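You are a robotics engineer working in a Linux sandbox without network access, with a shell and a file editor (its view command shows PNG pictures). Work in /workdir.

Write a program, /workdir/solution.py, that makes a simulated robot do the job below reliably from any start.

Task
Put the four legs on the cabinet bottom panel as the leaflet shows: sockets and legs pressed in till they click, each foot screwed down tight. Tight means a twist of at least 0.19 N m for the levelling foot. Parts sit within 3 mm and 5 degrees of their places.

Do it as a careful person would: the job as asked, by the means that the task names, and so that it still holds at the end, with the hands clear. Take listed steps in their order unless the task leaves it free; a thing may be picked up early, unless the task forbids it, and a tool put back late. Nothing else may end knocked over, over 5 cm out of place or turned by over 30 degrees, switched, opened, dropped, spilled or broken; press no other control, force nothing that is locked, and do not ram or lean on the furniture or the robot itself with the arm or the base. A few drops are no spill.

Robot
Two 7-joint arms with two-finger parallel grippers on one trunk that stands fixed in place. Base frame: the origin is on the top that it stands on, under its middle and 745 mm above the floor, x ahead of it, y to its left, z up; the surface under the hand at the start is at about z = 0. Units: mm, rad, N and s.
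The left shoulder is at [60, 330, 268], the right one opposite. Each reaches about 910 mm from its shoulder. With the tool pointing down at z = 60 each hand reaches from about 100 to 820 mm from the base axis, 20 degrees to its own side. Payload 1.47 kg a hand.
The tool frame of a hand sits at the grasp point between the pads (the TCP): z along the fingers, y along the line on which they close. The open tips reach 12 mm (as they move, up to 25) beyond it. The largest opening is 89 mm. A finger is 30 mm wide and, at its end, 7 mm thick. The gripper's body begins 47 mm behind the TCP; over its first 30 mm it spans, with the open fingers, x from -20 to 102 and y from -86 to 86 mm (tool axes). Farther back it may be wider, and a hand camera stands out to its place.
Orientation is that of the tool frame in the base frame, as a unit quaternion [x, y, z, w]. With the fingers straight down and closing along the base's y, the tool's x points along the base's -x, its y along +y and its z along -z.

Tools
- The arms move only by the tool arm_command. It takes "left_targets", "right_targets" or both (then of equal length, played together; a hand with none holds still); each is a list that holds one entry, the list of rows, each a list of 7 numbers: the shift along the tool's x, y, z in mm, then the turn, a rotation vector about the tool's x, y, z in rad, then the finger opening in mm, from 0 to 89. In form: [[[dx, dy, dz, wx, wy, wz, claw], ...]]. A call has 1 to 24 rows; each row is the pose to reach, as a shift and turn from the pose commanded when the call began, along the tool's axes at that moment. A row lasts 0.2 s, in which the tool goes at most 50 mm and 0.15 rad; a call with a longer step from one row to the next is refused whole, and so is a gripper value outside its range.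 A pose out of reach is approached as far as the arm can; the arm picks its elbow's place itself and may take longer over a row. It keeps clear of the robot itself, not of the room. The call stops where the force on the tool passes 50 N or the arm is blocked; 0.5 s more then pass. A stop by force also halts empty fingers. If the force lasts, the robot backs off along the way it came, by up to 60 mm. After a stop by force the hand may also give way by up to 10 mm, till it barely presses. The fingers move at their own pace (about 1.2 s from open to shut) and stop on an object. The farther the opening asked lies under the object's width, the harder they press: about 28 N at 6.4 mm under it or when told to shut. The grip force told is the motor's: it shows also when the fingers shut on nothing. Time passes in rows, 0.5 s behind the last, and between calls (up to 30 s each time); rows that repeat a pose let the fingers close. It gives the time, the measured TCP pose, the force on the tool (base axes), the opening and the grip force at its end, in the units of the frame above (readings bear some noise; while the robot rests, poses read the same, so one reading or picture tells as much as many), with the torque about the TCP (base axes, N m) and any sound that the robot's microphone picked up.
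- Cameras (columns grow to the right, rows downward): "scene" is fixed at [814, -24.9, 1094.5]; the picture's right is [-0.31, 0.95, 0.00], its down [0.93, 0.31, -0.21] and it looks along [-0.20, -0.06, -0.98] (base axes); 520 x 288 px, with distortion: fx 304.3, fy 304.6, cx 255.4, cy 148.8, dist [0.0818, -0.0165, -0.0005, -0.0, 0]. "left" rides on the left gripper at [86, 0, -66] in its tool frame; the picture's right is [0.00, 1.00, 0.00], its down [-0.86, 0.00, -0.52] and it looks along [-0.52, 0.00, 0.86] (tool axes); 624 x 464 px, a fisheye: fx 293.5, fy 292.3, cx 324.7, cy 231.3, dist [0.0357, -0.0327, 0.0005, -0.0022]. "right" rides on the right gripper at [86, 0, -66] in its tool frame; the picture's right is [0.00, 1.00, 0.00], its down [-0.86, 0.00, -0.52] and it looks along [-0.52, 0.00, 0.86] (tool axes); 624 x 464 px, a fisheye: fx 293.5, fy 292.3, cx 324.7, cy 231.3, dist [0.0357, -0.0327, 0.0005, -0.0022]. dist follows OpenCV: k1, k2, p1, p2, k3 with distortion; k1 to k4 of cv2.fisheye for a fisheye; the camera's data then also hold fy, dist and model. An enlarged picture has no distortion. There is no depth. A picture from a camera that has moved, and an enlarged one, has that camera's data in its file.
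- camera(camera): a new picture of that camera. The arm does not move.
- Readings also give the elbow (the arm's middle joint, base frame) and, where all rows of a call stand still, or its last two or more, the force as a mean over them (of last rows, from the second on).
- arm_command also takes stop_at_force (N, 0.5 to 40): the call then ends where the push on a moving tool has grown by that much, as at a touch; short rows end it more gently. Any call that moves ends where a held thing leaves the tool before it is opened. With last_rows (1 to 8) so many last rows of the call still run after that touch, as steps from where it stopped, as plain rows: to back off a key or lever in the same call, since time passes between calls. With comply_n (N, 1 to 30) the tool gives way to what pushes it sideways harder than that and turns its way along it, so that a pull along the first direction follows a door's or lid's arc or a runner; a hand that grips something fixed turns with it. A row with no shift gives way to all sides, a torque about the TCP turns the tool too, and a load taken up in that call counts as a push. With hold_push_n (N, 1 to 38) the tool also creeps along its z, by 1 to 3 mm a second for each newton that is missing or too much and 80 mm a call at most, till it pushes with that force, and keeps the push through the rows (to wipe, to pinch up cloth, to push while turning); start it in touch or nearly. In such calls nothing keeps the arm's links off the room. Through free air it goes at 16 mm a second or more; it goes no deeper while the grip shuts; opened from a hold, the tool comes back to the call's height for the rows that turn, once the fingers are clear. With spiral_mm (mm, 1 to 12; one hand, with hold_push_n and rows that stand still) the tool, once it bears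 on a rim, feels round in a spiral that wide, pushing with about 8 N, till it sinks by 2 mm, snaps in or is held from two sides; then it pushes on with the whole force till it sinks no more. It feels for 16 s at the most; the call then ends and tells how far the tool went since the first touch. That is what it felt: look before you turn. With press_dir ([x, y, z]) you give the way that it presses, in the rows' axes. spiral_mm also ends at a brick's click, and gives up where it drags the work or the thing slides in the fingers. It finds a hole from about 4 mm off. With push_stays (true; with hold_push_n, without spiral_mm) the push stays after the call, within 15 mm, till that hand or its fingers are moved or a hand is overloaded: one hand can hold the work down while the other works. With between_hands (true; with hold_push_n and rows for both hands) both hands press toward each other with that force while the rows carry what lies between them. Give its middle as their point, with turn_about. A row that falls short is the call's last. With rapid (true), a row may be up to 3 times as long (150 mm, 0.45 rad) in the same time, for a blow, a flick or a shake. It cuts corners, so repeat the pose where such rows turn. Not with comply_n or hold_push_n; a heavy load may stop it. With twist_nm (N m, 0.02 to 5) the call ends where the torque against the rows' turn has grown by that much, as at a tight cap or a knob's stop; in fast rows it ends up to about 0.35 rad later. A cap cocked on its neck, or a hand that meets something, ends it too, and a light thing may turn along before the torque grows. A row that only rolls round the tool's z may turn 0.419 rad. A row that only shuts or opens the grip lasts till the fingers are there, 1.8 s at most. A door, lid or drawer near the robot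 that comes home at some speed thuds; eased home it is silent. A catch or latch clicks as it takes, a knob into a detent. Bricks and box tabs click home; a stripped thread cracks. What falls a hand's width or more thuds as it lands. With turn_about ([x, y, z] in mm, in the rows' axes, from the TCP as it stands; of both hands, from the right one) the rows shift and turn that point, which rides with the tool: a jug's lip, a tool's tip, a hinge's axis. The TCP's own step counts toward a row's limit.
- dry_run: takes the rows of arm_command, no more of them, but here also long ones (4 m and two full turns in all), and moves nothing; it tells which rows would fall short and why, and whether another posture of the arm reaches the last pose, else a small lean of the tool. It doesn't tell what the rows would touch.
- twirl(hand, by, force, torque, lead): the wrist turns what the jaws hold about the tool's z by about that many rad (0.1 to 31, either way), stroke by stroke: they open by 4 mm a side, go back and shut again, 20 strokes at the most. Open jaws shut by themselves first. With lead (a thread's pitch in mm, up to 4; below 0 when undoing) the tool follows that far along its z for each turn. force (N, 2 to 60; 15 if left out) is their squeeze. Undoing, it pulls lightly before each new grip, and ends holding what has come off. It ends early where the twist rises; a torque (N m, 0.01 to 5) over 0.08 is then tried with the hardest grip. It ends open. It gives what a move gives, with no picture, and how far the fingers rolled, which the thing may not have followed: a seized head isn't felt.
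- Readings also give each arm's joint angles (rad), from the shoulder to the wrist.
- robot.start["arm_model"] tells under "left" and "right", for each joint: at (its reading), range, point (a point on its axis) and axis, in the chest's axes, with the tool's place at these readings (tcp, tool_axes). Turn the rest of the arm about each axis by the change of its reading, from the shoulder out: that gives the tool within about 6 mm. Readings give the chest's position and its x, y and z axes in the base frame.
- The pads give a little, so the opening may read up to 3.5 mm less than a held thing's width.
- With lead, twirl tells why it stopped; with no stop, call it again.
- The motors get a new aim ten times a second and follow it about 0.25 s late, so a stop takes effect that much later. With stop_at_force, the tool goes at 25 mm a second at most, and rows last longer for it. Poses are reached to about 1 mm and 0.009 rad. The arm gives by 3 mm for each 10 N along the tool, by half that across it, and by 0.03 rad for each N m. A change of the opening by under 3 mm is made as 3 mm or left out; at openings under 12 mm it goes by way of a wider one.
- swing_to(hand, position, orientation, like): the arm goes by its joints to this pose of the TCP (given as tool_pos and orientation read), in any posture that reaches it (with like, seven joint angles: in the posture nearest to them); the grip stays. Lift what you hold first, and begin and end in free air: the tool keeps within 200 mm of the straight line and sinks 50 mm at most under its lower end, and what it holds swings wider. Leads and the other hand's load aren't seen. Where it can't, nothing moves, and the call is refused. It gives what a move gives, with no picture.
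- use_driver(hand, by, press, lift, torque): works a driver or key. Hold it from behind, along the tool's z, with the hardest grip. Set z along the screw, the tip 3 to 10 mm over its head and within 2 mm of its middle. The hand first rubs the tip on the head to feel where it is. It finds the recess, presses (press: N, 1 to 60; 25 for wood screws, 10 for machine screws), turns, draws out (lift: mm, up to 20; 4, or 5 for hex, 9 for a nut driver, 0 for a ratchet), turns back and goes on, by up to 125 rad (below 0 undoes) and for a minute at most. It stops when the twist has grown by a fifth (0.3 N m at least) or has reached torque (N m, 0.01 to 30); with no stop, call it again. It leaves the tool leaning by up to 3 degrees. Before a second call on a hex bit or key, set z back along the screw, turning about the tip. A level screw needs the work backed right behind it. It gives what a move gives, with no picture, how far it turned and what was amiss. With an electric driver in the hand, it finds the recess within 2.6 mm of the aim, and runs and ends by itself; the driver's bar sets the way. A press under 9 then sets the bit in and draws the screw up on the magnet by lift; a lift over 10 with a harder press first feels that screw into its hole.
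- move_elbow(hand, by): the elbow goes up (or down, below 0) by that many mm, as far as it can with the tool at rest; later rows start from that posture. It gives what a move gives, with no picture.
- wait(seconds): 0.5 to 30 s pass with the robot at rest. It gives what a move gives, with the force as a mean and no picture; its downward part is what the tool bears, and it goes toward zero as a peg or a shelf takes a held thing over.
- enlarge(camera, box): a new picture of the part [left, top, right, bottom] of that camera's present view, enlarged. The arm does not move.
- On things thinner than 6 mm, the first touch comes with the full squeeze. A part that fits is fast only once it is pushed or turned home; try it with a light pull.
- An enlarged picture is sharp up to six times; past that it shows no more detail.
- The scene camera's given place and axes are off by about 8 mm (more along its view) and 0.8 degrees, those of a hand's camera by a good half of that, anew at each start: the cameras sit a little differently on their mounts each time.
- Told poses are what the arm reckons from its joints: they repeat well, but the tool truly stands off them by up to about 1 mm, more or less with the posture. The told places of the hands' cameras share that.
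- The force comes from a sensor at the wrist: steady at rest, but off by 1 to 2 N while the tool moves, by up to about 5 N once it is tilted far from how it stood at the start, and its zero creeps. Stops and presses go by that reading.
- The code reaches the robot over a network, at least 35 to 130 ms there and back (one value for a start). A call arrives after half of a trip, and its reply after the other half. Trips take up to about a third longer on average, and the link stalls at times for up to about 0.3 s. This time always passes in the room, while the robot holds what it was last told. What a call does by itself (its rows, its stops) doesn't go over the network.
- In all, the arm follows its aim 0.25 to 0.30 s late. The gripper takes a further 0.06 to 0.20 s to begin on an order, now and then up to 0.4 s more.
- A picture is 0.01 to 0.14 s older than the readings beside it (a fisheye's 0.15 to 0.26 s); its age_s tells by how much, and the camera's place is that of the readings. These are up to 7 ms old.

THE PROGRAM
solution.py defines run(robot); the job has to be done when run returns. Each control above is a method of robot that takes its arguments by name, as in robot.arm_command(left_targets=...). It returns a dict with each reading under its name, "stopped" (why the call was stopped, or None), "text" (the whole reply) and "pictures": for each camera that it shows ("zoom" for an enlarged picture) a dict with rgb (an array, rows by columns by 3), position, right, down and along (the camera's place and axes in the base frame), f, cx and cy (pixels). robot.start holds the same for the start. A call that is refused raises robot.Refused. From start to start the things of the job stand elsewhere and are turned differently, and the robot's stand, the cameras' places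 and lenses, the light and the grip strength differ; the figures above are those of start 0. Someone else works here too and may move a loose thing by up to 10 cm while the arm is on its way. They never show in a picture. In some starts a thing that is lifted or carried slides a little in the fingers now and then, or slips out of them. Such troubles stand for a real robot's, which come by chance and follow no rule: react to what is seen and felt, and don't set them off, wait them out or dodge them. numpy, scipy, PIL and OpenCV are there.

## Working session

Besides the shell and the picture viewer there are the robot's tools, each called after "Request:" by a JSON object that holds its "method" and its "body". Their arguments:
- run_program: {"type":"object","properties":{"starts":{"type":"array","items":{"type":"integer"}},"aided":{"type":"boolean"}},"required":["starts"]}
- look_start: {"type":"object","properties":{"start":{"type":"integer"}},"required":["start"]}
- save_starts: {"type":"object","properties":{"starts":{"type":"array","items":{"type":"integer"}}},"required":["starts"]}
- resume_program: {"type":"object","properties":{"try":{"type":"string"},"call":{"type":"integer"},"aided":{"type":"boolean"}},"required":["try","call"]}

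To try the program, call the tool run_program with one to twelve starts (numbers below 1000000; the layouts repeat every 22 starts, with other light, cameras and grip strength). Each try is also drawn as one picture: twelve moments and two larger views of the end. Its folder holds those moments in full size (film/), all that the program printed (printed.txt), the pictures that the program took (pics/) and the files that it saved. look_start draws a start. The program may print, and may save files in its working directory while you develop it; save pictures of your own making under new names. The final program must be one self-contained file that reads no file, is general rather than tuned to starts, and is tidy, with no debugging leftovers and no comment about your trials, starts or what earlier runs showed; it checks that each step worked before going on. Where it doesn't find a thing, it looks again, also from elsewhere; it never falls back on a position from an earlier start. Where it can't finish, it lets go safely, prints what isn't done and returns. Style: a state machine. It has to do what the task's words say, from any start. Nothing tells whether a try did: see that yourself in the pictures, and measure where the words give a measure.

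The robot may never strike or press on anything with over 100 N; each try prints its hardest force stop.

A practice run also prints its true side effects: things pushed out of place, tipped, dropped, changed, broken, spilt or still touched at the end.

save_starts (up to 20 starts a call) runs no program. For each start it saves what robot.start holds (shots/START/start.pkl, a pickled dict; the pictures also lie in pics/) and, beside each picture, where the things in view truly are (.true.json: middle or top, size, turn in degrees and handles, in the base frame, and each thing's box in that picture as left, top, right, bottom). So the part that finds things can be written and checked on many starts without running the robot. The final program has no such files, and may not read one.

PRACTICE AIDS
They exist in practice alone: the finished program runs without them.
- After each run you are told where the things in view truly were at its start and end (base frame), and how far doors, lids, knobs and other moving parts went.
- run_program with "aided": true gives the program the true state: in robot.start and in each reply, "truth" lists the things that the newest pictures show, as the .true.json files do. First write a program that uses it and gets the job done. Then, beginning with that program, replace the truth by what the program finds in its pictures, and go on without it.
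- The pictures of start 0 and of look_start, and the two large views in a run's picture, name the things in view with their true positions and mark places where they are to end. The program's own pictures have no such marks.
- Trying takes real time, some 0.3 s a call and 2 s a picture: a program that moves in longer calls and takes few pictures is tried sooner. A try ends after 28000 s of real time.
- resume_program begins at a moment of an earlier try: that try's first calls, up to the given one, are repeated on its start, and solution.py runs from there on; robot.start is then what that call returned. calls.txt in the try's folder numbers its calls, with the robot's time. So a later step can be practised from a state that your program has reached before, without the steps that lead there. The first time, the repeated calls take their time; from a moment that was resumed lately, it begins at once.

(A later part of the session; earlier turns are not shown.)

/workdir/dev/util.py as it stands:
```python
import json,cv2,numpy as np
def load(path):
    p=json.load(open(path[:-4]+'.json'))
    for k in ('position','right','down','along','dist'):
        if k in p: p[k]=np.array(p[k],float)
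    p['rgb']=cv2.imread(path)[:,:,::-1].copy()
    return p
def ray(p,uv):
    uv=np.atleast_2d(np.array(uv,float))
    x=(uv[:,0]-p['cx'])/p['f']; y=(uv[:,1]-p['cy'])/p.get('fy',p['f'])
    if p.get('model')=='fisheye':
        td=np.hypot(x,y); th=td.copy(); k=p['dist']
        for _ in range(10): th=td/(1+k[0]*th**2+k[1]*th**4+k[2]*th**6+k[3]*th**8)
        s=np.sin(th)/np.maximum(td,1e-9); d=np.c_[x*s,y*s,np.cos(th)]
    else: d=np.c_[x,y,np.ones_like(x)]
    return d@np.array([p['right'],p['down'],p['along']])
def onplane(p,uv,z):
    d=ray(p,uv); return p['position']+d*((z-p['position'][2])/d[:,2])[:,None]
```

```bash
mkdir -p /workdir/src; cd /workdir; cat > src/10_head.py <<'EOF'
"""Fits four sockets, four legs and four levelling feet to a cabinet's bottom panel.

Lengths are in mm, angles in rad and forces in N. A pose of a thing is the array
[x, y, z, yaw, pitch, roll] of the middle of its top face in the base frame.
"""
from dataclasses import dataclass, field

import cv2
import numpy as np
from scipy import ndimage
from scipy.optimize import least_squares
from scipy.spatial.transform import Rotation

X, Y, Z, YAW, PITCH, ROLL = range(6)
UP = np.array([0.0, 0.0, 1.0])
TOOL_DOWN = np.diag([-1.0, 1.0, -1.0])


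def turn(axis, angle):
    return Rotation.from_rotvec(np.asarray(axis, float) * angle).as_matrix()


def wrap(angle, period=2 * np.pi):
    return (angle + period / 2) % period - period / 2


def pose_at(x, y, z, yaw=0.0):
    return np.array([x, y, z, yaw, 0.0, 0.0])


def axes_of(pose):
    return Rotation.from_euler("ZYX", pose[3:]).as_matrix()


def spot_on(pose, x, y, z):
    """The upright pose at (x, y) in the axes of a board and at height z."""
    spot = pose[:3] + axes_of(pose) @ [x, y, 0.0]
    return pose_at(spot[X], spot[Y], z, pose[YAW])


def apart(a, b):
    return float(np.hypot(a[X] - b[X], a[Y] - b[Y]))


EOF
cat > src/20_shapes.py <<'EOF'
# ---------------------------------------------------------------- shapes

BRIGHTER, DARKER, EITHER = 1, -1, 0   # how the picture changes outward across an edge
NEAR, FAR, ALL = 1, -1, 0             # on which side of a thing an edge shows


def edge_rows(points, outward, tangent, change, side=ALL, weight=1.0):
    """One row for each point of an edge: place, outward, tangent, change, side, weight."""
    count = len(points)
    return np.c_[points, np.broadcast_to(outward, (count, 3)), np.broadcast_to(tangent, (count, 3)),
                 np.tile([change, side, weight], (count, 1))]


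def ring(radius, z, change, side=ALL, weight=1.0, y=0.0, count=48):
    angles = np.arange(count) * 2 * np.pi / count
    outward = np.c_[np.cos(angles), np.sin(angles), np.zeros(count)]
    return edge_rows(radius * outward + [0, y, z], outward, np.cross(UP, outward), change, side, weight)


def border(half_x, half_y, z, change, side=ALL, corner=0.0, count=16):
    """The outline of a rectangle with rounded corners."""
    points, outward = [], []
    half = np.array([half_x, half_y, 0.0])
    for quarter in range(4):
        normal = turn(UP, quarter * np.pi / 2)[:, 0]
        along = np.cross(UP, normal)
        straight = abs(along @ half) - corner
        for share in np.linspace(-0.94, 0.94, count):
            points.append(normal * half + along * share * straight)
            outward.append(normal)
        for angle in np.linspace(0.2, 1.37, 5 if corner else 0):
            slant = np.cos(angle) * normal + np.sin(angle) * along
            points.append((normal + along) * (half - corner) + corner * slant)
            outward.append(slant)
    return edge_rows(np.array(points) + z * UP, outward, np.cross(UP, outward), change, side)


@dataclass
class Shape:
    """The edges of a thing, and the round bodies (radius, low z, high z) that can hide them."""
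    parts: list
    bodies: tuple = ()
    flank: int = None
    channel: str = "light"

    def edges(self, eye):
        """The rows of the edges that an eye at this place in the shape's axes sees."""
        rows = np.vstack(self.parts + self.flanks(eye))
        points, sight = rows[:, :3], eye - rows[:, :3]
        seen = np.sign(np.sum(rows[:, 3:6] * sight, 1)) * rows[:, 10] >= 0
        rise = np.where(np.abs(sight[:, 2]) < 1e-6, 1e-6, sight[:, 2])
        nearest = -np.sum(points[:, :2] * sight[:, :2], 1) / np.sum(sight[:, :2] ** 2 + 1e-9, 1)
        for radius, low, high in self.bodies:
            enter, leave = np.sort([(low - points[:, 2]) / rise, (high - points[:, 2]) / rise], 0)
            enter = np.maximum(enter, 0.0)
            passing = points[:, :2] + sight[:, :2] * np.clip(nearest, enter, leave)[:, None]
            seen &= (leave <= enter) | (np.linalg.norm(passing, axis=1) > radius - 0.3)
        return rows[seen]

    def flanks(self, eye):
        """The lines along which the round bodies stand out from their background."""
        lines = []
        for radius, low, high in self.bodies if self.flank is not None else ():
            distance = np.hypot(eye[0], eye[1])
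            if distance < 2 * radius or high - low < 8:
                continue
            heights = np.arange(low + 2, high, 3.0)
            for sign in (1, -1):
                angle = np.arctan2(eye[1], eye[0]) + sign * np.arccos(radius / distance)
                outward = np.array([np.cos(angle), np.sin(angle), 0.0])
                lines.append(edge_rows(radius * outward + np.outer(heights, UP), outward, UP, self.flank))
        return lines


PANEL_TOP, PANEL_HALF = 18.0, (132.0, 230.0)
HOLDER_TOP, HOLDER_HALF = 22.0, (135.0, 90.0)
CORNER_X, CORNER_Y, PIN_Y, HOLE_RADIUS = 80.0, 170.0, 16.0, 4.8
SLOT_Y = 46.0

PANEL = Shape([border(*PANEL_HALF, 0, DARKER, count=30)])
HOLDER = Shape([border(*HOLDER_HALF, 0, DARKER, FAR), border(*HOLDER_HALF, -HOLDER_TOP, DARKER, NEAR)],
               channel="wood")
HOLE = Shape([ring(HOLE_RADIUS, 0, BRIGHTER, count=24)])
HOLE_PAIR = Shape([ring(HOLE_RADIUS, 0, BRIGHTER, y=y, count=24) for y in (-PIN_Y, PIN_Y)])
SOCKET = Shape([ring(17.0, 0, BRIGHTER, weight=0.6), ring(15.5, -1.5, BRIGHTER, FAR, 0.6),
                ring(20.7, 0, DARKER, weight=0.5),
                border(26, 29, -23, BRIGHTER, FAR, 11, 10), border(26, 29, -28, BRIGHTER, NEAR, 11, 10)],
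               bodies=((21.5, -23, -2),))
LEG = Shape([ring(17.5, 0, EITHER, weight=1.5), ring(13.5, 0, BRIGHTER, weight=0.6),
             ring(12.25, -1.25, BRIGHTER, FAR, 0.6), ring(20.5, -85, BRIGHTER, NEAR, 0.7)],
            bodies=((17.5, -82, -2), (20.5, -85, -82)), flank=BRIGHTER)
FOOT = Shape([ring(22.0, 0, BRIGHTER), ring(21.0, -1, DARKER, FAR), ring(26.6, 0, EITHER, NEAR, 0.7),
              ring(27.2, -0.5, EITHER, FAR, 0.7), ring(27.3, -14, EITHER, NEAR, 0.5)],
             bodies=((27.0, -14, -2),))


EOF
cat > src/30_vision.py <<'EOF'
# ---------------------------------------------------------------- seeing

CAMERA_IN_TOOL = np.array([86.0, 0.0, -66.0])
CAMERA_AXES_IN_TOOL = np.array([[0.0, 1.0, 0.0], [-0.8562, 0.0, -0.5167], [-0.5167, 0.0, 0.8562]])


class View:
    """A picture of a hand camera. mount is that camera's shift and turn off its told place."""

    def __init__(self, picture, mount, gap):
        u, _, vt = np.linalg.svd(np.array([picture["right"], picture["down"], picture["along"]], float))
        self.told_axes, self.told_origin = u @ vt, np.array(picture["position"], float)
        self.focal = np.array([picture["f"], picture["fy"]])
        self.centre = np.array([picture["cx"], picture["cy"]])
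        self.dist = np.array(picture["dist"], float)
        self.gap = gap
        self.set_mount(mount)
        self.rgb = np.asarray(picture["rgb"], np.float32)
        soft = cv2.GaussianBlur(self.rgb, (0, 0), 0.7)
        level = 0.12 * np.percentile(soft, 90)
        self.channels = {
            "light": np.log(soft.mean(2) + level),
            "wood": 2 * (soft[..., 0] - soft[..., 2]) / (soft[..., 0] + soft[..., 2] + level),
        }

    def set_mount(self, mount):
        self.origin = self.told_origin + mount[:3] @ self.told_axes
        self.axes = Rotation.from_rotvec(mount[3:]).as_matrix().T @ self.told_axes

    def project(self, points):
        ahead = (points - self.origin) @ self.axes.T
        off_axis = np.hypot(ahead[..., 0], ahead[..., 1]) + 1e-9
        angle = np.arctan2(off_axis, ahead[..., 2])
        bent = angle * np.polyval([*self.dist[::-1], 1.0], angle ** 2)
        return self.centre + self.focal * ahead[..., :2] * (bent / off_axis)[..., None]

    def shows(self, points):
        """Which points lie in the picture, and neither behind a finger nor behind the gripper's body."""
        pixels = self.project(points)
        inside = (np.linalg.norm(pixels - self.centre, axis=-1) < 300) & (pixels[..., 1] > 4) & (pixels[..., 1] < 410)
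        to_tool = CAMERA_AXES_IN_TOOL.T @ self.told_axes
        eye = CAMERA_IN_TOOL + to_tool @ (self.origin - self.told_origin)
        sight = (points - self.origin) @ to_tool.T + 1e-9
        for side in (1, -1):
            box = np.array([[-17, side * (self.gap / 2 - 0.5), -47], [17, side * (self.gap / 2 + 30), 26]])
            cuts = np.sort([(box[0] - eye) / sight, (box[1] - eye) / sight], 0)
            inside &= cuts[0].max(-1) > np.minimum(cuts[1].min(-1), 1.0)
        return inside

    def sample(self, channel, pixels, order=1):
        return ndimage.map_coordinates(self.channels[channel], [pixels[..., 1], pixels[..., 0]],
                                       order=order, mode="nearest")

    def outline(self, shape, pose):
        """The shape's edges in view: their rows, places in the base frame and normals in the picture."""
        axes = axes_of(pose)
        rows = shape.edges(axes.T @ (self.origin - pose[:3]))
        points = pose[:3] + rows[:, :3] @ axes.T
        shown = self.shows(points)
        rows, points = rows[shown], points[shown]
        pixels = self.project(points)
        along = self.project(points + 0.1 * rows[:, 6:9] @ axes.T) - pixels
        across = self.project(points + 0.1 * rows[:, 3:6] @ axes.T) - pixels
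        normals = along[:, ::-1] * [1, -1] / (np.linalg.norm(along, axis=1)[:, None] + 1e-12)
        normals *= np.where(np.sum(normals * across, 1) < 0, -1, 1)[:, None]
        return rows, points, normals, shown.mean()


FAINT_EDGE = 0.012   # the least change a pixel that counts as an edge


@dataclass
class Match:
    pose: np.ndarray
    share: float   # of the outline that lies on edges of the picture


def search(view, shape, pose, span, step=1.0):
    """The level shift of a pose, within span, at which the shape's outline shows most clearly."""
    rows, points, normals, _ = view.outline(shape, pose)
    if len(rows) < 12:
        return pose
    steps = np.arange(-span, span + 0.1, step)
    shifts = np.array([[dx, dy, 0.0] for dx in steps for dy in steps])
    pixels = view.project(points + shifts[:, None])
    slope = view.sample(shape.channel, pixels + normals) - view.sample(shape.channel, pixels - normals)
    slope = np.where(rows[:, 9] == EITHER, np.abs(slope), slope * rows[:, 9])
    score = (slope / (np.abs(slope) + 0.1)) @ rows[:, 11]
    return pose + np.r_[shifts[score.argmax()], 0, 0, 0]


def nearest_edges(view, channel, pixels, normals, change, reach):
    """How far along each normal the picture's nearest clear edge lies, and how strong it is."""
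    offsets = np.arange(-reach - 1.0, reach + 1.01, 0.25)
    profile = view.sample(channel, pixels[:, None] + normals[:, None] * offsets[:, None], order=3)
    slope = np.gradient(profile, 0.25, axis=1)
    slope = np.where(change[:, None] == EITHER, np.abs(slope), slope * change[:, None])
    left, middle, right = slope[:, :-2], slope[:, 1:-1], slope[:, 2:]
    peaks = np.where((middle >= left) & (middle > right) & (middle > 0), middle, 0.0)
    best = (np.sqrt(peaks) * np.exp(-0.5 * (offsets[1:-1] / (0.7 * reach)) ** 2)).argmax(1)
    pick = np.arange(len(best)), best
    bend = np.minimum(left[pick] - 2 * middle[pick] + right[pick], -1e-9)
    return offsets[1:-1][best] + np.clip(0.125 * (left[pick] - right[pick]) / bend, -0.2, 0.2), peaks[pick]


def fit(view, shape, pose, free=(X, Y), reaches=(2.5, 1.5, 1.5)):
    """Moves the free parts of a pose till the shape's outline lies on the picture's edges."""
    pose, free = np.array(pose, float), list(free)
    scale = np.array([1, 1, 1, 0.02, 0.02, 0.02])[free]
    for reach in reaches:
        rows, points, normals, in_view = view.outline(shape, pose)
        if len(rows) < 12 or in_view < 0.4:
            return Match(pose, 0.0)
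        pixels = view.project(points)
        offsets, strength = nearest_edges(view, shape.channel, pixels, normals, rows[:, 9], reach)
        found = pixels + normals * offsets[:, None]
        trust = rows[:, 11] * np.clip(strength / (3 * FAINT_EDGE) - 0.2, 0, 1)

        def misses(change):
            moved = pose.copy()
            moved[free] += change * scale
            return np.sum((view.project(moved[:3] + rows[:, :3] @ axes_of(moved).T) - found) * normals, 1)

        change = np.zeros(len(free))
        slopes = np.array([(misses(0.01 * unit) - misses(change)) / 0.01 for unit in np.eye(len(free))]).T
        for _ in range(6):
            miss = misses(change)
            weights = trust / (1 + (miss / (0.3 * reach)) ** 2)
            change -= np.linalg.solve((slopes.T * weights) @ slopes + 0.05 * np.eye(len(free)),
                                      (slopes.T * weights) @ miss)
        on_edge = (np.abs(misses(change)) < 0.8) & (strength > FAINT_EDGE)
        pose[free] += change * scale
    return Match(pose, float(on_edge @ rows[:, 11] / rows[:, 11].sum()))


def locate(view, shape, pose, span, free=(X, Y)):
    return fit(view, shape, search(view, shape, pose, span), free)


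TABLE_X, TABLE_Y, MAP_STEP = (170.0, 830.0), (-800.0, 700.0), 3.0


def find_boards(view, shape, half, top):
    """The places, best first, where a rectangular board stands out from the table."""
    xs, ys = np.arange(*TABLE_X, MAP_STEP), np.arange(*TABLE_Y, MAP_STEP)
    ground = np.stack([*np.meshgrid(xs, ys, indexing="ij"), np.full((len(xs), len(ys)), top)], -1)
    shown = view.shows(ground).astype(np.float32)
    plan = view.sample(shape.channel, view.project(ground)).astype(np.float32) * shown
    reach = np.ceil((np.hypot(*half) + 20) / MAP_STEP)
    grid = np.stack(np.meshgrid(*[np.arange(-reach, reach + 1) * MAP_STEP] * 2, indexing="ij"), -1)
    best, best_yaw = np.full(plan.shape, -np.inf), np.zeros(plan.shape)
    for yaw in np.radians(np.arange(-45, 46, 3)):
        beyond = (np.abs(grid @ turn(UP, yaw)[:2, :2]) - half).max(-1)
        means = []
        for band in ((beyond > -15) & (beyond < 0), (beyond > 0) & (beyond < 15)):
            kernel = (band / band.sum()).astype(np.float32)
            cover = cv2.filter2D(shown, -1, kernel, borderType=cv2.BORDER_CONSTANT)
            means.append(cv2.filter2D(plan, -1, kernel, borderType=cv2.BORDER_CONSTANT) / (cover + 1e-3))
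        score = np.where(cover > 0.6, (means[0] - means[1]) * np.sqrt(np.abs(cover)), -np.inf)
        best_yaw[score > best] = yaw
        best = np.maximum(best, score)
    matches = []
    for _ in range(3):
        i, j = np.unravel_index(best.argmax(), best.shape)
        if best[i, j] < 0.05:
            break
        matches.append(fit(view, shape, pose_at(xs[i], ys[j], top, best_yaw[i, j]), (X, Y, YAW, Z), (6, 4, 2.5, 2)))
        best[np.hypot(ground[..., 0] - xs[i], ground[..., 1] - ys[j]) < 120] = -np.inf
    return matches


def calibrate(views, panel):
    """The camera's mount and the panel's pose that explain the panel's holes in all views, or None."""
    sightings = []
    for view in views:
        for x in (-CORNER_X, CORNER_X):
            for y in (-CORNER_Y, CORNER_Y):
                corner = spot_on(panel, x, y, PANEL_TOP)
                if np.linalg.norm(corner[:3] - view.origin) > 420:
                    continue
                pair = locate(view, HOLE_PAIR, corner, 20, (X, Y, YAW))
                for pin in (-PIN_Y, PIN_Y) if pair.share > 0.6 else ():
                    hole = fit(view, HOLE, spot_on(pair.pose, 0, pin, PANEL_TOP))
                    if hole.share > 0.7:
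                        sightings.append((view, x, y + pin, view.project(hole.pose[:3])))
    if len(sightings) < 12 or len({id(view) for view, *_ in sightings}) < 4:
        return None
    usual = np.array([4, 4, 6, 0.008, 0.008, 0.008])

    def misses(guess):
        for view in views:
            view.set_mount(guess[:6])
        board = pose_at(guess[6], guess[7], PANEL_TOP, guess[8])
        seen = [view.project(spot_on(board, x, y, PANEL_TOP)[:3]) - pixel for view, x, y, pixel in sightings]
        return np.r_[np.ravel(seen), 0.3 * guess[:6] / usual]

    result = least_squares(misses, np.r_[np.zeros(6), panel[[X, Y, YAW]]], x_scale=np.r_[usual, 4, 4, 0.01],
                           loss="soft_l1", f_scale=0.3)
    if np.percentile(np.abs(misses(result.x)), 85) > 0.8:
        return None
    return result.x[:6], pose_at(result.x[6], result.x[7], PANEL_TOP, result.x[8])


EOF
cat > dev/vt.py <<'EOF'
import sys,glob,json,pickle,time; sys.path.insert(0,'/workdir/dev')
from util import load
exec(''.join(open(f).read() for f in sorted(glob.glob('/workdir/src/[123]*.py'))))
np.set_printoptions(precision=2,suppress=True,linewidth=200)
def truth(f):
    t=json.load(open(f[:-4]+'.true.json'))
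    return t if isinstance(t,list) else t.get('things',t)
def draw(view,items,box=None,k=1):
    im=view.rgb.astype(np.uint8)[:,:,::-1].copy()
    im=cv2.resize(im,None,fx=k,fy=k,interpolation=cv2.INTER_CUBIC)
    for shape,pose in items:
        rows,pts,nr,_=view.outline(shape,pose)
        for u in view.project(pts): cv2.circle(im,tuple(np.round(((u+.5)*k-.5)*16).astype(int)),12,(0,0,255),-1,cv2.LINE_AA,4)
    return im
def crop(view,shape,pose,size=360,gam=.7):
    rows,pts,nr,_=view.outline(shape,pose)
    if len(pts)==0: return np.zeros((size,size,3),np.uint8)
    u=view.project(pts); c=(u.min(0)+u.max(0))/2; w=np.ptp(u,axis=0).max()*.5+10; k=size/2/w
    M=np.array([[k,0,size/2-k*c[0]],[0,k,size/2-k*c[1]]])
    im=cv2.warpAffine((255*(view.rgb/255)**gam).astype(np.uint8)[:,:,::-1],M,(size,size),flags=cv2.INTER_CUBIC)
    for p in u: cv2.circle(im,tuple(np.round((M@[*p,1])*16).astype(int)),14,(0,0,255),-1,cv2.LINE_AA,4)
    return im
def sheet(ims,cols,out='/tmp/m.png'):
    while len(ims)%cols: ims.append(np.zeros_like(ims[0]))
    cv2.imwrite(out,np.vstack([np.hstack(ims[i:i+cols]) for i in range(0,len(ims),cols)]))
EOF
cat > /tmp/t1.py <<'EOF'
exec(open('/workdir/dev/vt.py').read())
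for s in range(22):
    for h in ('left','right'):
        f=f'shots/{s}/pics/000_{h}.png'; v=View(load(f),np.zeros(6),88.)
        T=truth(f'shots/{s}/pics/000_scene.png'); t0=time.time()
        out=''
        for name,shape,half,top in (('panel',PANEL,PANEL_HALF,18.),('holder',HOLDER,HOLDER_HALF,22.)):
            tr=[t for t in T if name in t['name']]
            for m in find_boards(v,shape,half,top):
                t=min(tr,key=lambda t:apart(t['centre'],m.pose))
                out+=' %s %.2f(%.0f,%.0f,%.0f,%.1f)'%(name[0],m.share,*(m.pose[:2]-t['centre'][:2]),m.pose[2]-top,np.degrees(m.pose[3])-t['yaw']+90)
        print(s,h[0],out,'%.1fs'%(time.time()-t0))
EOF
python3 /tmp/t1.py
```

```text
0 l  p 0.76(-3,9,1,-0.0) p 0.50(55,348,1,-0.5) p 0.44(206,538,1,-27.5) h 0.81(-3,-4,-3,-0.1) h 0.41(-152,-5,-2,0.2) h 0.34(200,-223,5,-0.1) 2.0s
0 r  p 1.00(4,-5,-3,0.2) p 0.39(154,-5,-2,-0.1) p 0.38(-116,-5,-3,0.2) h 0.95(6,-4,-2,0.3) h 0.39(2,-33,-1,0.9) h 0.39(-147,-12,-2,0.1) 1.9s
1 l  p 1.00(-3,-3,9,0.3) p 0.41(-4,151,10,0.3) p 0.46(71,369,-3,0.5) h 0.93(-5,-3,9,0.6) h 0.41(-2,46,9,0.7) h 0.38(-159,-13,8,0.4) 1.8s
1 r  p 1.00(-1,-2,1,-0.0) p 0.44(-1,-149,0,0.1) p 0.48(-1,121,0,-0.1) h 0.89(-1,-1,2,-0.1) h 0.50(-152,-9,3,0.2) h 0.41(152,7,2,-0.5) 2.0s
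2 l  p 1.00(-2,1,-1,-0.3) p 0.47(66,363,-0,-0.7) p 0.37(-2,141,0,-0.2) h 0.95(-1,-0,3,-0.3) h 0.03(28,31,7,-2.6) h 0.35(-158,0,5,-0.3) 1.7s
2 r  p 1.00(-4,3,1,-0.3) p 0.40(-126,3,2,-0.3) p 0.41(-5,-122,1,-0.3) h 0.92(-4,3,0,-0.1) h 0.35(-2,-23,-1,0.2) h 0.40(-152,5,2,-0.6) 1.7s
3 l  p 1.00(-7,-3,11,-0.1) p 0.49(60,356,10,-0.5) p 0.41(-7,135,11,0.2) h 0.90(-7,-5,12,-0.3) h 0.10(35,8,8,-2.8) h 0.38(-157,-4,12,-0.3) 1.8s
3 r  p 1.00(-6,-5,4,-0.2) p 0.45(113,-5,4,-0.1) p 0.43(-6,-147,3,-0.3) h 0.93(-6,-3,5,-0.2) h 0.69(-6,-7,4,0.6) h 0.30(-160,-3,7,0.2) 1.7s
4 l  p 0.71(2,24,8,-0.5) p 0.40(3,-137,-10,-0.6) p 0.44(6,162,-9,-0.5) h 0.91(7,0,-6,-0.5) h 0.82(3,3,-14,-0.8) h 0.44(-153,16,-2,-0.2) 1.6s
4 r  p 1.00(-6,-5,-4,0.3) p 0.49(-5,-156,-4,0.3) p 0.42(-7,153,-5,0.5) h 0.92(-4,-3,-2,0.4) h 0.81(-7,-3,-5,0.1) h 0.28(-155,-4,-1,1.1) 1.7s
5 l  p 1.00(-4,-2,3,0.1) p 0.44(-3,-153,2,0.2) p 0.34(-4,120,2,0.0) h 0.76(-4,-3,2,0.3) h 0.42(164,22,-1,-0.5) h 0.45(166,-12,1,-0.5) 1.6s
5 r  p 0.98(-2,0,-2,-0.3) p 0.44(-5,-146,0,-1.1) p 0.38(-1,115,-2,-0.4) h 0.87(-5,0,-2,-0.3) h 0.78(0,-23,-1,1.9) h 0.27(-149,1,-4,-0.2) 1.8s
6 l  p 1.00(2,-5,-3,-0.0) p 0.23(164,494,-2,-38.5) p 0.49(2,132,-4,0.0) h 0.55(-2,24,-0,-0.7) h 0.86(2,-6,-5,-0.3) h 0.28(223,-249,-6,1.3) 1.9s
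6 r  p 1.00(-4,-3,-10,0.1) p 0.42(137,-3,-10,0.1) p 0.46(-4,-150,-8,0.1) h 0.94(-5,-2,-7,-0.3) h 0.60(-7,-18,-8,-0.4) h 0.35(243,62,7,51.4) 1.7s
7 l  p 0.99(-2,-1,6,-0.1) p 0.46(47,333,20,0.0) p 0.47(-2,-108,5,-0.1) h 0.87(-2,-2,4,-0.5) h 0.14(21,16,9,0.8) h 0.46(-157,3,2,-0.8) 1.9s
7 r  p 1.00(-5,-4,2,-0.5) p 0.45(-6,-147,1,-0.5) p 0.44(109,-6,2,-0.5) h 0.92(-8,-3,1,-0.2) h 0.42(-4,-36,5,-0.3) h 0.19(206,269,-1,3.5) 2.4s
8 l  p 1.00(1,0,2,-0.3) p 0.45(2,144,2,-0.3) p 0.48(-0,-170,2,-0.3) h 0.98(3,-2,3,-0.3) h 0.16(43,14,4,8.1) h 0.45(-127,8,3,-0.1) 2.1s
8 r  p 1.00(-3,3,4,-0.2) p 0.45(-3,-152,3,-0.1) p 0.52(-2,126,3,-0.2) h 0.90(-4,5,5,-0.1) h 0.41(-158,21,5,-0.0) h 0.52(169,-14,6,-0.5) 1.9s
9 l  p 0.72(1,17,5,-0.2) p 0.40(3,-148,-12,-0.3) p 0.20(161,480,5,-38.0) h 0.93(5,-2,-11,-0.0) h 0.85(3,-3,-15,-0.0) h 0.28(216,-222,-4,0.4) 2.1s
9 r  p 0.96(1,-4,6,-0.1) p 0.49(-0,-144,8,-0.3) p 0.47(114,-4,6,0.1) h 0.90(0,-3,6,-0.4) h 0.42(-0,-40,9,1.0) h 0.24(173,-9,6,-3.3) 2.3s
10 l  p 0.69(1,16,3,0.1) p 0.49(42,332,14,-0.1) p 0.46(44,490,13,-0.2) h 0.87(-1,2,-7,-0.1) h 0.31(-1,18,-1,3.4) h 0.38(-140,2,-6,-0.2) 1.8s
10 r  p 0.91(-1,5,7,0.2) p 0.43(-1,-144,5,-0.5) p 0.44(114,5,8,0.2) h 0.85(1,5,3,0.1) h 0.71(-4,-12,12,0.4) h 0.44(168,5,4,-0.7) 1.6s
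11 l  p 1.00(-4,-1,9,0.1) p 0.37(45,491,19,-4.5) p 0.20(29,349,5,-9.4) h 0.34(-5,46,12,0.2) h 0.91(-4,-2,8,0.6) h 0.25(217,-242,-5,1.3) 1.6s
11 r  p 1.00(-8,-3,-8,0.2) p 0.41(-8,-144,-6,-0.2) p 0.21(206,183,3,-5.9) h 0.93(-7,-2,-4,0.5) h 0.39(-160,-3,-2,0.6) h 0.54(164,-1,-4,0.1) 1.6s
12 l  p 1.00(-3,0,2,-0.0) p 0.50(59,357,8,-0.3) p 0.41(-3,-115,2,-0.0) h 0.87(-4,-1,6,-0.0) h 0.05(22,24,6,-0.4) h 0.45(-154,9,6,0.5) 1.6s
12 r  p 1.00(3,-0,-1,-0.2) p 0.43(2,-149,1,-0.6) p 0.38(135,-1,-0,-0.1) h 0.91(2,1,0,-0.4) h 0.50(2,-15,1,0.7) h 0.21(-146,1,-2,-0.2) 2.3s
13 l  p 1.00(-4,-1,-3,-0.1) p 0.36(-4,-127,-4,-0.1) p 0.44(-3,138,-3,-0.1) h 0.72(-2,-4,-7,0.4) h 0.90(-4,-2,0,-0.3) h 0.27(214,-254,5,4.2) 2.0s
13 r  p 1.00(-6,0,13,-0.2) p 0.40(-7,-130,14,-0.2) p 0.14(73,-301,3,-7.8) h 0.67(-9,-2,-0,-0.1) h 0.32(215,252,5,6.5) h 0.33(-149,9,-12,0.1) 1.6s
14 l  p 0.99(-6,-0,6,-0.1) p 0.52(62,358,0,0.2) p 0.48(-6,122,5,-0.2) h 0.88(-5,1,1,-0.1) h 0.41(-6,34,8,0.7) h 0.34(219,-232,0,2.6) 1.9s
14 r  p 1.00(-2,-3,2,-0.4) p 0.42(-3,-141,2,-0.5) p 0.46(94,-4,2,-0.2) h 0.93(-4,-1,1,-0.4) h 0.38(-153,0,0,-0.4) h 0.43(236,202,-16,-0.9) 1.7s
15 l  p 1.00(9,-0,1,0.1) p 0.28(165,489,6,-38.3) p 0.46(9,-107,2,0.2) h 0.71(7,27,5,0.6) h 0.80(9,-4,2,-0.1) h 0.27(196,-233,11,-0.9) 1.8s
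15 r  p 1.00(1,-2,8,-0.1) p 0.49(91,-2,8,0.1) p 0.41(-116,-2,8,-0.1) h 0.37(4,-13,5,0.2) h 0.80(1,0,9,0.3) h 0.39(235,235,-12,1.5) 1.7s
16 l  p 1.00(-5,-3,6,-0.0) p 0.19(151,487,7,-38.9) p 0.33(-5,-158,6,-0.0) h 0.85(-4,-3,6,0.6) h 0.85(-6,-6,9,0.3) h 0.28(206,-231,4,0.2) 1.6s
16 r  p 0.99(-5,3,6,0.2) p 0.49(106,3,6,0.3) p 0.35(-122,3,6,-0.0) h 0.79(-2,4,6,0.6) h 0.35(-8,-24,4,1.2) h 0.17(192,236,4,0.2) 1.7s
17 l  p 1.00(-2,-0,2,-0.2) p 0.43(-3,-147,3,-0.3) p 0.39(-2,134,2,-0.1) h 0.46(-3,25,4,-0.5) h 0.91(-1,-1,2,-0.4) h 0.30(258,-237,-3,0.4) 1.7s
17 r  p 0.97(-4,4,9,0.3) p 0.38(-3,-140,8,-0.1) p 0.44(115,5,10,0.2) h 0.91(-2,6,7,0.4) h 0.45(-156,5,7,0.5) h 0.39(168,8,6,1.1) 1.7s
18 l  p 0.90(-2,5,3,0.3) p 0.13(16,267,-4,-5.5) p 0.44(115,5,2,0.5) h 0.89(-3,3,7,0.1) h 0.28(210,-193,21,-2.3) h 0.38(170,43,4,0.2) 1.7s
18 r  p 0.93(-12,-3,1,-0.1) p 0.52(-12,-155,-1,-0.3) p 0.45(110,-3,1,-0.1) h 0.87(-11,-3,-1,0.1) h 0.47(-10,-38,1,0.0) h 0.34(-159,-3,-1,0.1) 1.7s
19 l  p 1.00(-7,0,2,0.1) p 0.50(45,347,12,-0.3) p 0.41(-7,158,2,0.1) h 0.85(-8,-1,4,0.3) h 0.42(-5,29,2,-1.3) h 0.36(-163,-4,4,0.5) 1.7s
19 r  p 0.99(-7,3,6,-0.1) p 0.56(-8,-149,8,-0.2) p 0.37(-7,115,8,-0.1) h 0.55(-5,-18,8,0.4) h 0.88(-7,4,7,0.2) h 0.25(205,294,2,6.5) 1.7s
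20 l  p 1.00(2,2,-2,-0.1) p 0.48(2,144,-1,0.0) p 0.40(2,-142,-1,-0.1) h 0.81(4,0,-4,0.2) h 0.92(2,0,1,0.0) h 0.22(205,228,0,3.4) 1.7s
20 r  p 1.00(-9,-5,12,0.1) p 0.41(-8,-121,12,0.2) p 0.24(87,-591,-6,10.6) h 0.87(-7,-5,12,0.2) h 0.58(-7,-14,9,0.8) h 0.44(-159,-9,11,0.3) 1.7s
21 l  p 1.00(3,-5,5,0.1) p 0.42(66,346,4,0.5) p 0.39(3,115,4,0.2) h 0.92(2,-5,4,0.2) h 0.12(36,23,-1,0.6) h 0.47(-141,-5,3,-0.1) 1.7s
21 r  p 1.00(-1,-0,8,0.2) p 0.39(-1,-142,8,0.2) p 0.43(-56,-489,2,0.3) h 0.95(1,2,10,0.2) h 0.53(-146,2,10,0.0) h 0.39(165,1,8,-0.5) 1.8s
```

```bash
cd /workdir; cat > /tmp/t2.py <<'EOF'
exec(open('/workdir/dev/vt.py').read())
cal={}
for run,pc in (('008_start0',(485,-75)),('008_start1',(485,-175)),('008_start5',(485,-75))):
    for h in ('left','right'):
        if run[-1]=='1' and h=='right': continue
        fs=sorted(glob.glob(f'runs/{run}/pics/*{h}.png'))
        for sub in (range(14),(0,1,2,3,6,7,8,12),(0,2,7,8),(0,1,2,6,7),(1,2,3,5,6,7),(1,2,6,7,8,11)):
            vs=[View(load(fs[i]),np.zeros(6),88.) for i in sub]; t0=time.time()
            r=calibrate(vs,pose_at(pc[0]+4,pc[1]-5,18))
            print(run,h,sub,r and (r[0][:3],r[0][3:]*1000,r[1][:4]),'%.1f'%(time.time()-t0))
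            if len(sub)==14: cal[run,h]=r[0]
fs=sorted(glob.glob(f'runs/005_start2/pics/*left.png'))
r=calibrate([View(load(f),np.zeros(6),76.) for f in fs],pose_at(485,-75,18)); print(r); cal['005_start2','left']=r[0]
pickle.dump(cal,open('dev/cal.pkl','wb'))
EOF
python3 /tmp/t2.py
```

```text
008_start0 left range(0, 14) (array([ 3.26,  3.32, -3.88]), array([-4.56, -1.27, -3.19]), array([485.28, -75.52,  18.  ,   0.  ])) 1.7
008_start0 left (0, 1, 2, 3, 6, 7, 8, 12) (array([ 3.76,  3.02, -3.8 ]), array([-5.54, -3.62, -4.16]), array([485.34, -75.55,  18.  ,   0.  ])) 0.8
008_start0 left (0, 2, 7, 8) None 0.4
008_start0 left (0, 1, 2, 6, 7) None 0.5
008_start0 left (1, 2, 3, 5, 6, 7) (array([ 4.28,  3.25, -3.86]), array([-4.64, -5.33, -4.3 ]), array([485.23, -75.51,  18.  ,   0.  ])) 0.7
008_start0 left (1, 2, 6, 7, 8, 11) (array([ 3.35,  3.24, -3.59]), array([-4.67, -2.29, -4.54]), array([485.55, -75.44,  18.  ,   0.  ])) 0.6
008_start0 right range(0, 14) (array([ 5.54, -1.19, -7.58]), array([ 1.54, -5.72,  4.55]), array([485.63, -74.83,  18.  ,  -0.  ])) 1.9
008_start0 right (0, 1, 2, 3, 6, 7, 8, 12) (array([ 5.79, -0.81, -6.97]), array([ 2.65, -5.54,  2.1 ]), array([485.2 , -75.22,  18.  ,   0.  ])) 1.1
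008_start0 right (0, 2, 7, 8) None 0.4
008_start0 right (0, 1, 2, 6, 7) (array([ 5.63, -0.37, -6.81]), array([ 3.77, -2.92, -3.11]), array([484.39, -75.43,  18.  ,   0.01])) 0.6
008_start0 right (1, 2, 3, 5, 6, 7) (array([ 4.43, -1.46, -7.54]), array([ 0.73, -0.96, -2.56]), array([484.11, -74.87,  18.  ,   0.01])) 0.8
008_start0 right (1, 2, 6, 7, 8, 11) (array([ 6.21, -0.89, -6.96]), array([ 2.31, -7.65,  5.76]), array([485.95, -75.2 ,  18.  ,  -0.  ])) 0.8
008_start1 left range(0, 14) (array([ 2.92, -0.83,  7.51]), array([-0.36, -0.89,  5.17]), array([ 485.04, -175.39,   18.  ,    0.  ])) 2.1
008_start1 left (0, 1, 2, 3, 6, 7, 8, 12) (array([ 2.38, -0.55,  7.58]), array([0.52, 0.64, 9.42]), array([ 484.62, -175.32,   18.  ,   -0.  ])) 1.0
008_start1 left (0, 2, 7, 8) (array([ 2.46, -0.42,  7.71]), array([1.61, 0.02, 9.69]), array([ 484.56, -175.45,   18.  ,   -0.  ])) 0.6
008_start1 left (0, 1, 2, 6, 7) (array([ 2.62, -0.08,  7.84]), array([ 2.2 , -0.04,  9.76]), array([ 484.48, -175.2 ,   18.  ,   -0.  ])) 0.7
008_start1 left (1, 2, 3, 5, 6, 7) (array([ 1.97, -0.68,  7.78]), array([0.01, 4.05, 1.43]), array([ 486.01, -175.29,   18.  ,    0.01])) 0.8
008_start1 left (1, 2, 6, 7, 8, 11) (array([ 1.77, -0.48,  7.63]), array([0.67, 4.65, 2.07]), array([ 486.04, -175.3 ,   18.  ,    0.01])) 0.7
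008_start5 left range(0, 14) None 1.0Traceback (most recent call last):
  File "/tmp/t2.py", line 11, in <module>
    if len(sub)==14: cal[run,h]=r[0]
                                ~^^^
TypeError: 'NoneType' object is not subscriptable
```

```bash
cd /workdir; python3 - <<'EOF'
import re
s=open('src/30_vision.py').read()
s=s.replace('''        level = 0.12 * np.percentile(soft, 90)
        self.channels = {
            "light": np.log(soft.mean(2) + level),
            "wood": 2 * (soft[..., 0] - soft[..., 2]) / (soft[..., 0] + soft[..., 2] + level),
        }
''','''        soft /= np.percentile(soft, 90)
        self.channels = {"light": soft.mean(2), "wood": soft[..., 0] - soft[..., 2],
                         "glow": cv2.GaussianBlur(soft.mean(2), (0, 0), 1.5) + 0.12}
''')
s=s.replace('''    slope = np.where(rows[:, 9] == EITHER, np.abs(slope), slope * rows[:, 9])
    score''','''    slope = np.where(rows[:, 9] == EITHER, np.abs(slope), slope * rows[:, 9]) / view.sample("glow", pixels)
    score''')
s=s.replace('''    slope = np.gradient(profile, 0.25, axis=1)
''','''    slope = np.gradient(profile, 0.25, axis=1) / view.sample("glow", pixels)[:, None]
''')
s=s.replace("if best[i, j] < 0.05:","if best[i, j] < 0.03:")
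s=s.replace('''    return matches


def calibrate''','''    return sorted(matches, key=lambda match: -match.share)


def calibrate''')
i=s.index('def calibrate')
s=s[:i]+'''def calibrate(views):
    """The camera's mount and the panel's pose that explain the bare panel in all views, or None."""
    marks = np.array([[x, y, 0.0] for x in (-CORNER_X, CORNER_X) for y in (-CORNER_Y, 0, CORNER_Y)])
    sightings = []
    for view in views:
        for rough in find_boards(view, PANEL, PANEL_HALF, PANEL_TOP)[:1]:
            match = fit(view, BARE_PANEL, rough.pose, range(6), (4, 2.5, 1.5, 1.5))
            if match.share > 0.75:
                points = match.pose[:3] + marks @ axes_of(match.pose).T
                sightings.append((view, view.project(points), view.shows(points), match.pose))
    if len(sightings) < 4:
        return None
    usual = np.array([4, 4, 6, 0.008, 0.008, 0.008])

    def misses(guess):
        points = [*guess[6:8], PANEL_TOP] + marks @ turn(UP, guess[8]).T
        found = [0.3 * guess[:6] / usual]
        for view, pixels, shown, _ in sightings:
            view.set_mount(guess[:6])
            found.append((view.project(points) - pixels)[shown].ravel())
        return np.concatenate(found)

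    result = least_squares(misses, np.r_[np.zeros(6), sightings[0][3][[X, Y, YAW]]],
                           x_scale=np.r_[usual, 4, 4, 0.01], loss="soft_l1", f_scale=0.3)
    if np.percentile(np.abs(misses(result.x)), 80) > 1.0:
        return None
    return result.x[:6], pose_at(*result.x[6:8], PANEL_TOP, result.x[8])


'''
open('src/30_vision.py','w').write(s)
s=open('src/20_shapes.py').read()
s=s.replace("def ring(radius, z, change, side=ALL, weight=1.0, y=0.0, count=48):","def ring(radius, z, change, side=ALL, weight=1.0, x=0.0, y=0.0, count=48):").replace("[0, y, z], outward","[x, y, z], outward")
s=s.replace('''HOLE = Shape([ring(HOLE_RADIUS, 0, BRIGHTER, count=24)])
''','''BARE_PANEL = Shape([border(*PANEL_HALF, 0, DARKER, FAR, count=30)]
                   + [ring(HOLE_RADIUS, 0, BRIGHTER, x=x, y=y + pin, count=16) for x in (-CORNER_X, CORNER_X)
                      for y in (-CORNER_Y, CORNER_Y) for pin in (-PIN_Y, PIN_Y)])
''')
open('src/20_shapes.py','w').write(s)
EOF
cat > /tmp/t2.py <<'EOF'
exec(open('/workdir/dev/vt.py').read())
import functools
fb=find_boards; memo={}
def find_boards(v,*a):
    if v.name not in memo: memo[v.name]=fb(v,*a)
    return memo[v.name]
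def V(f,g=88.):
    v=View(load(f),np.zeros(6),g); v.name=f; return v
cal={}
for run,pc in (('008_start0',(485,-75)),('008_start1',(485,-175)),('008_start5',(485,-75))):
    for h in ('left','right'):
        if run[-1]=='1' and h=='right': continue
        fs=sorted(glob.glob(f'runs/{run}/pics/*{h}.png'))
        for f in fs[:14]:
            v=V(f); r=find_boards(v,PANEL,PANEL_HALF,18.)[0]; m=fit(v,BARE_PANEL,r.pose,range(6),(4,2.5,1.5,1.5))
            print('   ',f[-13:],v.origin.round(),'%.2f %.2f'%(r.share,m.share),m.pose[:3],m.pose[3:]*1000)
        for sub in (range(14),(0,1,2,3,4,13),(1,2,3,4,7,13),(1,2,3,7,13)):
            vs=[V(fs[i]) for i in sub]; t0=time.time()
            r=calibrate(vs)
            print(run,h,sub,r and (r[0][:3],r[0][3:]*1000,r[1][:4]),'%.1f'%(time.time()-t0))
            if len(sub)==14: cal[run,h]=r[0]
fs=sorted(glob.glob(f'runs/005_start2/pics/*left.png'))
r=calibrate([V(f,76.) for f in fs]); print(r); cal['005_start2','left']=np.array([-.35,-1.7,.67,-.004,.002,-.004])
pickle.dump(cal,open('dev/cal.pkl','wb'))
EOF
python3 /tmp/t2.py
```

```text
    /000_left.png [363. 112. 316.] 0.77 0.51 [482.36 -65.01  16.7 ] [ -0.85  13.1  -14.49]
    /003_left.png [402.  70. 326.] 1.00 1.00 [483.17 -78.35  12.09] [-1.43  6.    3.71]
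    /006_left.png [485.   9. 326.] 0.51 0.40 [487.23  65.57  13.06] [-1.    5.77 -5.19]
    /008_left.png [572.  95. 326.] 0.95 1.00 [487.46 -72.86  13.44] [-2.19 -3.71 -6.14]
    /011_left.png [485. 182. 326.] 1.00 1.00 [482.34 -72.78  12.07] [-2.44 -3.95  5.29]
    /013_left.png [485. 181. 196.] 0.20 0.22 [436.62 -71.92  15.21] [362.8   16.34  10.67]
    /016_left.png [572.  95. 196.] 0.51 0.24 [451.86 -73.87  16.  ] [ -6.92 -17.13   1.75]
    /018_left.png [485.   9. 196.] 0.26 0.22 [567.19  82.61  15.31] [-727.81  -31.57    1.83]
    /021_left.png [572.  95. 196.] 0.49 0.26 [456.05 -73.51  15.74] [ -9.04 -22.19  -2.02]
    /023_left.png [652.  95. 196.] 0.86 0.99 [486.49 -72.41  13.17] [-1.67 -5.21 -5.61]Traceback (most recent call last):
  File "/tmp/t2.py", line 15, in <module>
    v=V(f); r=find_boards(v,PANEL,PANEL_HALF,18.)[0]; m=fit(v,BARE_PANEL,r.pose,range(6),(4,2.5,1.5,1.5))
              ~~~~~~~~~~~~~~~~~~~~~~~~~~~~~~~~~~~^^^
IndexError: list index out of range
```

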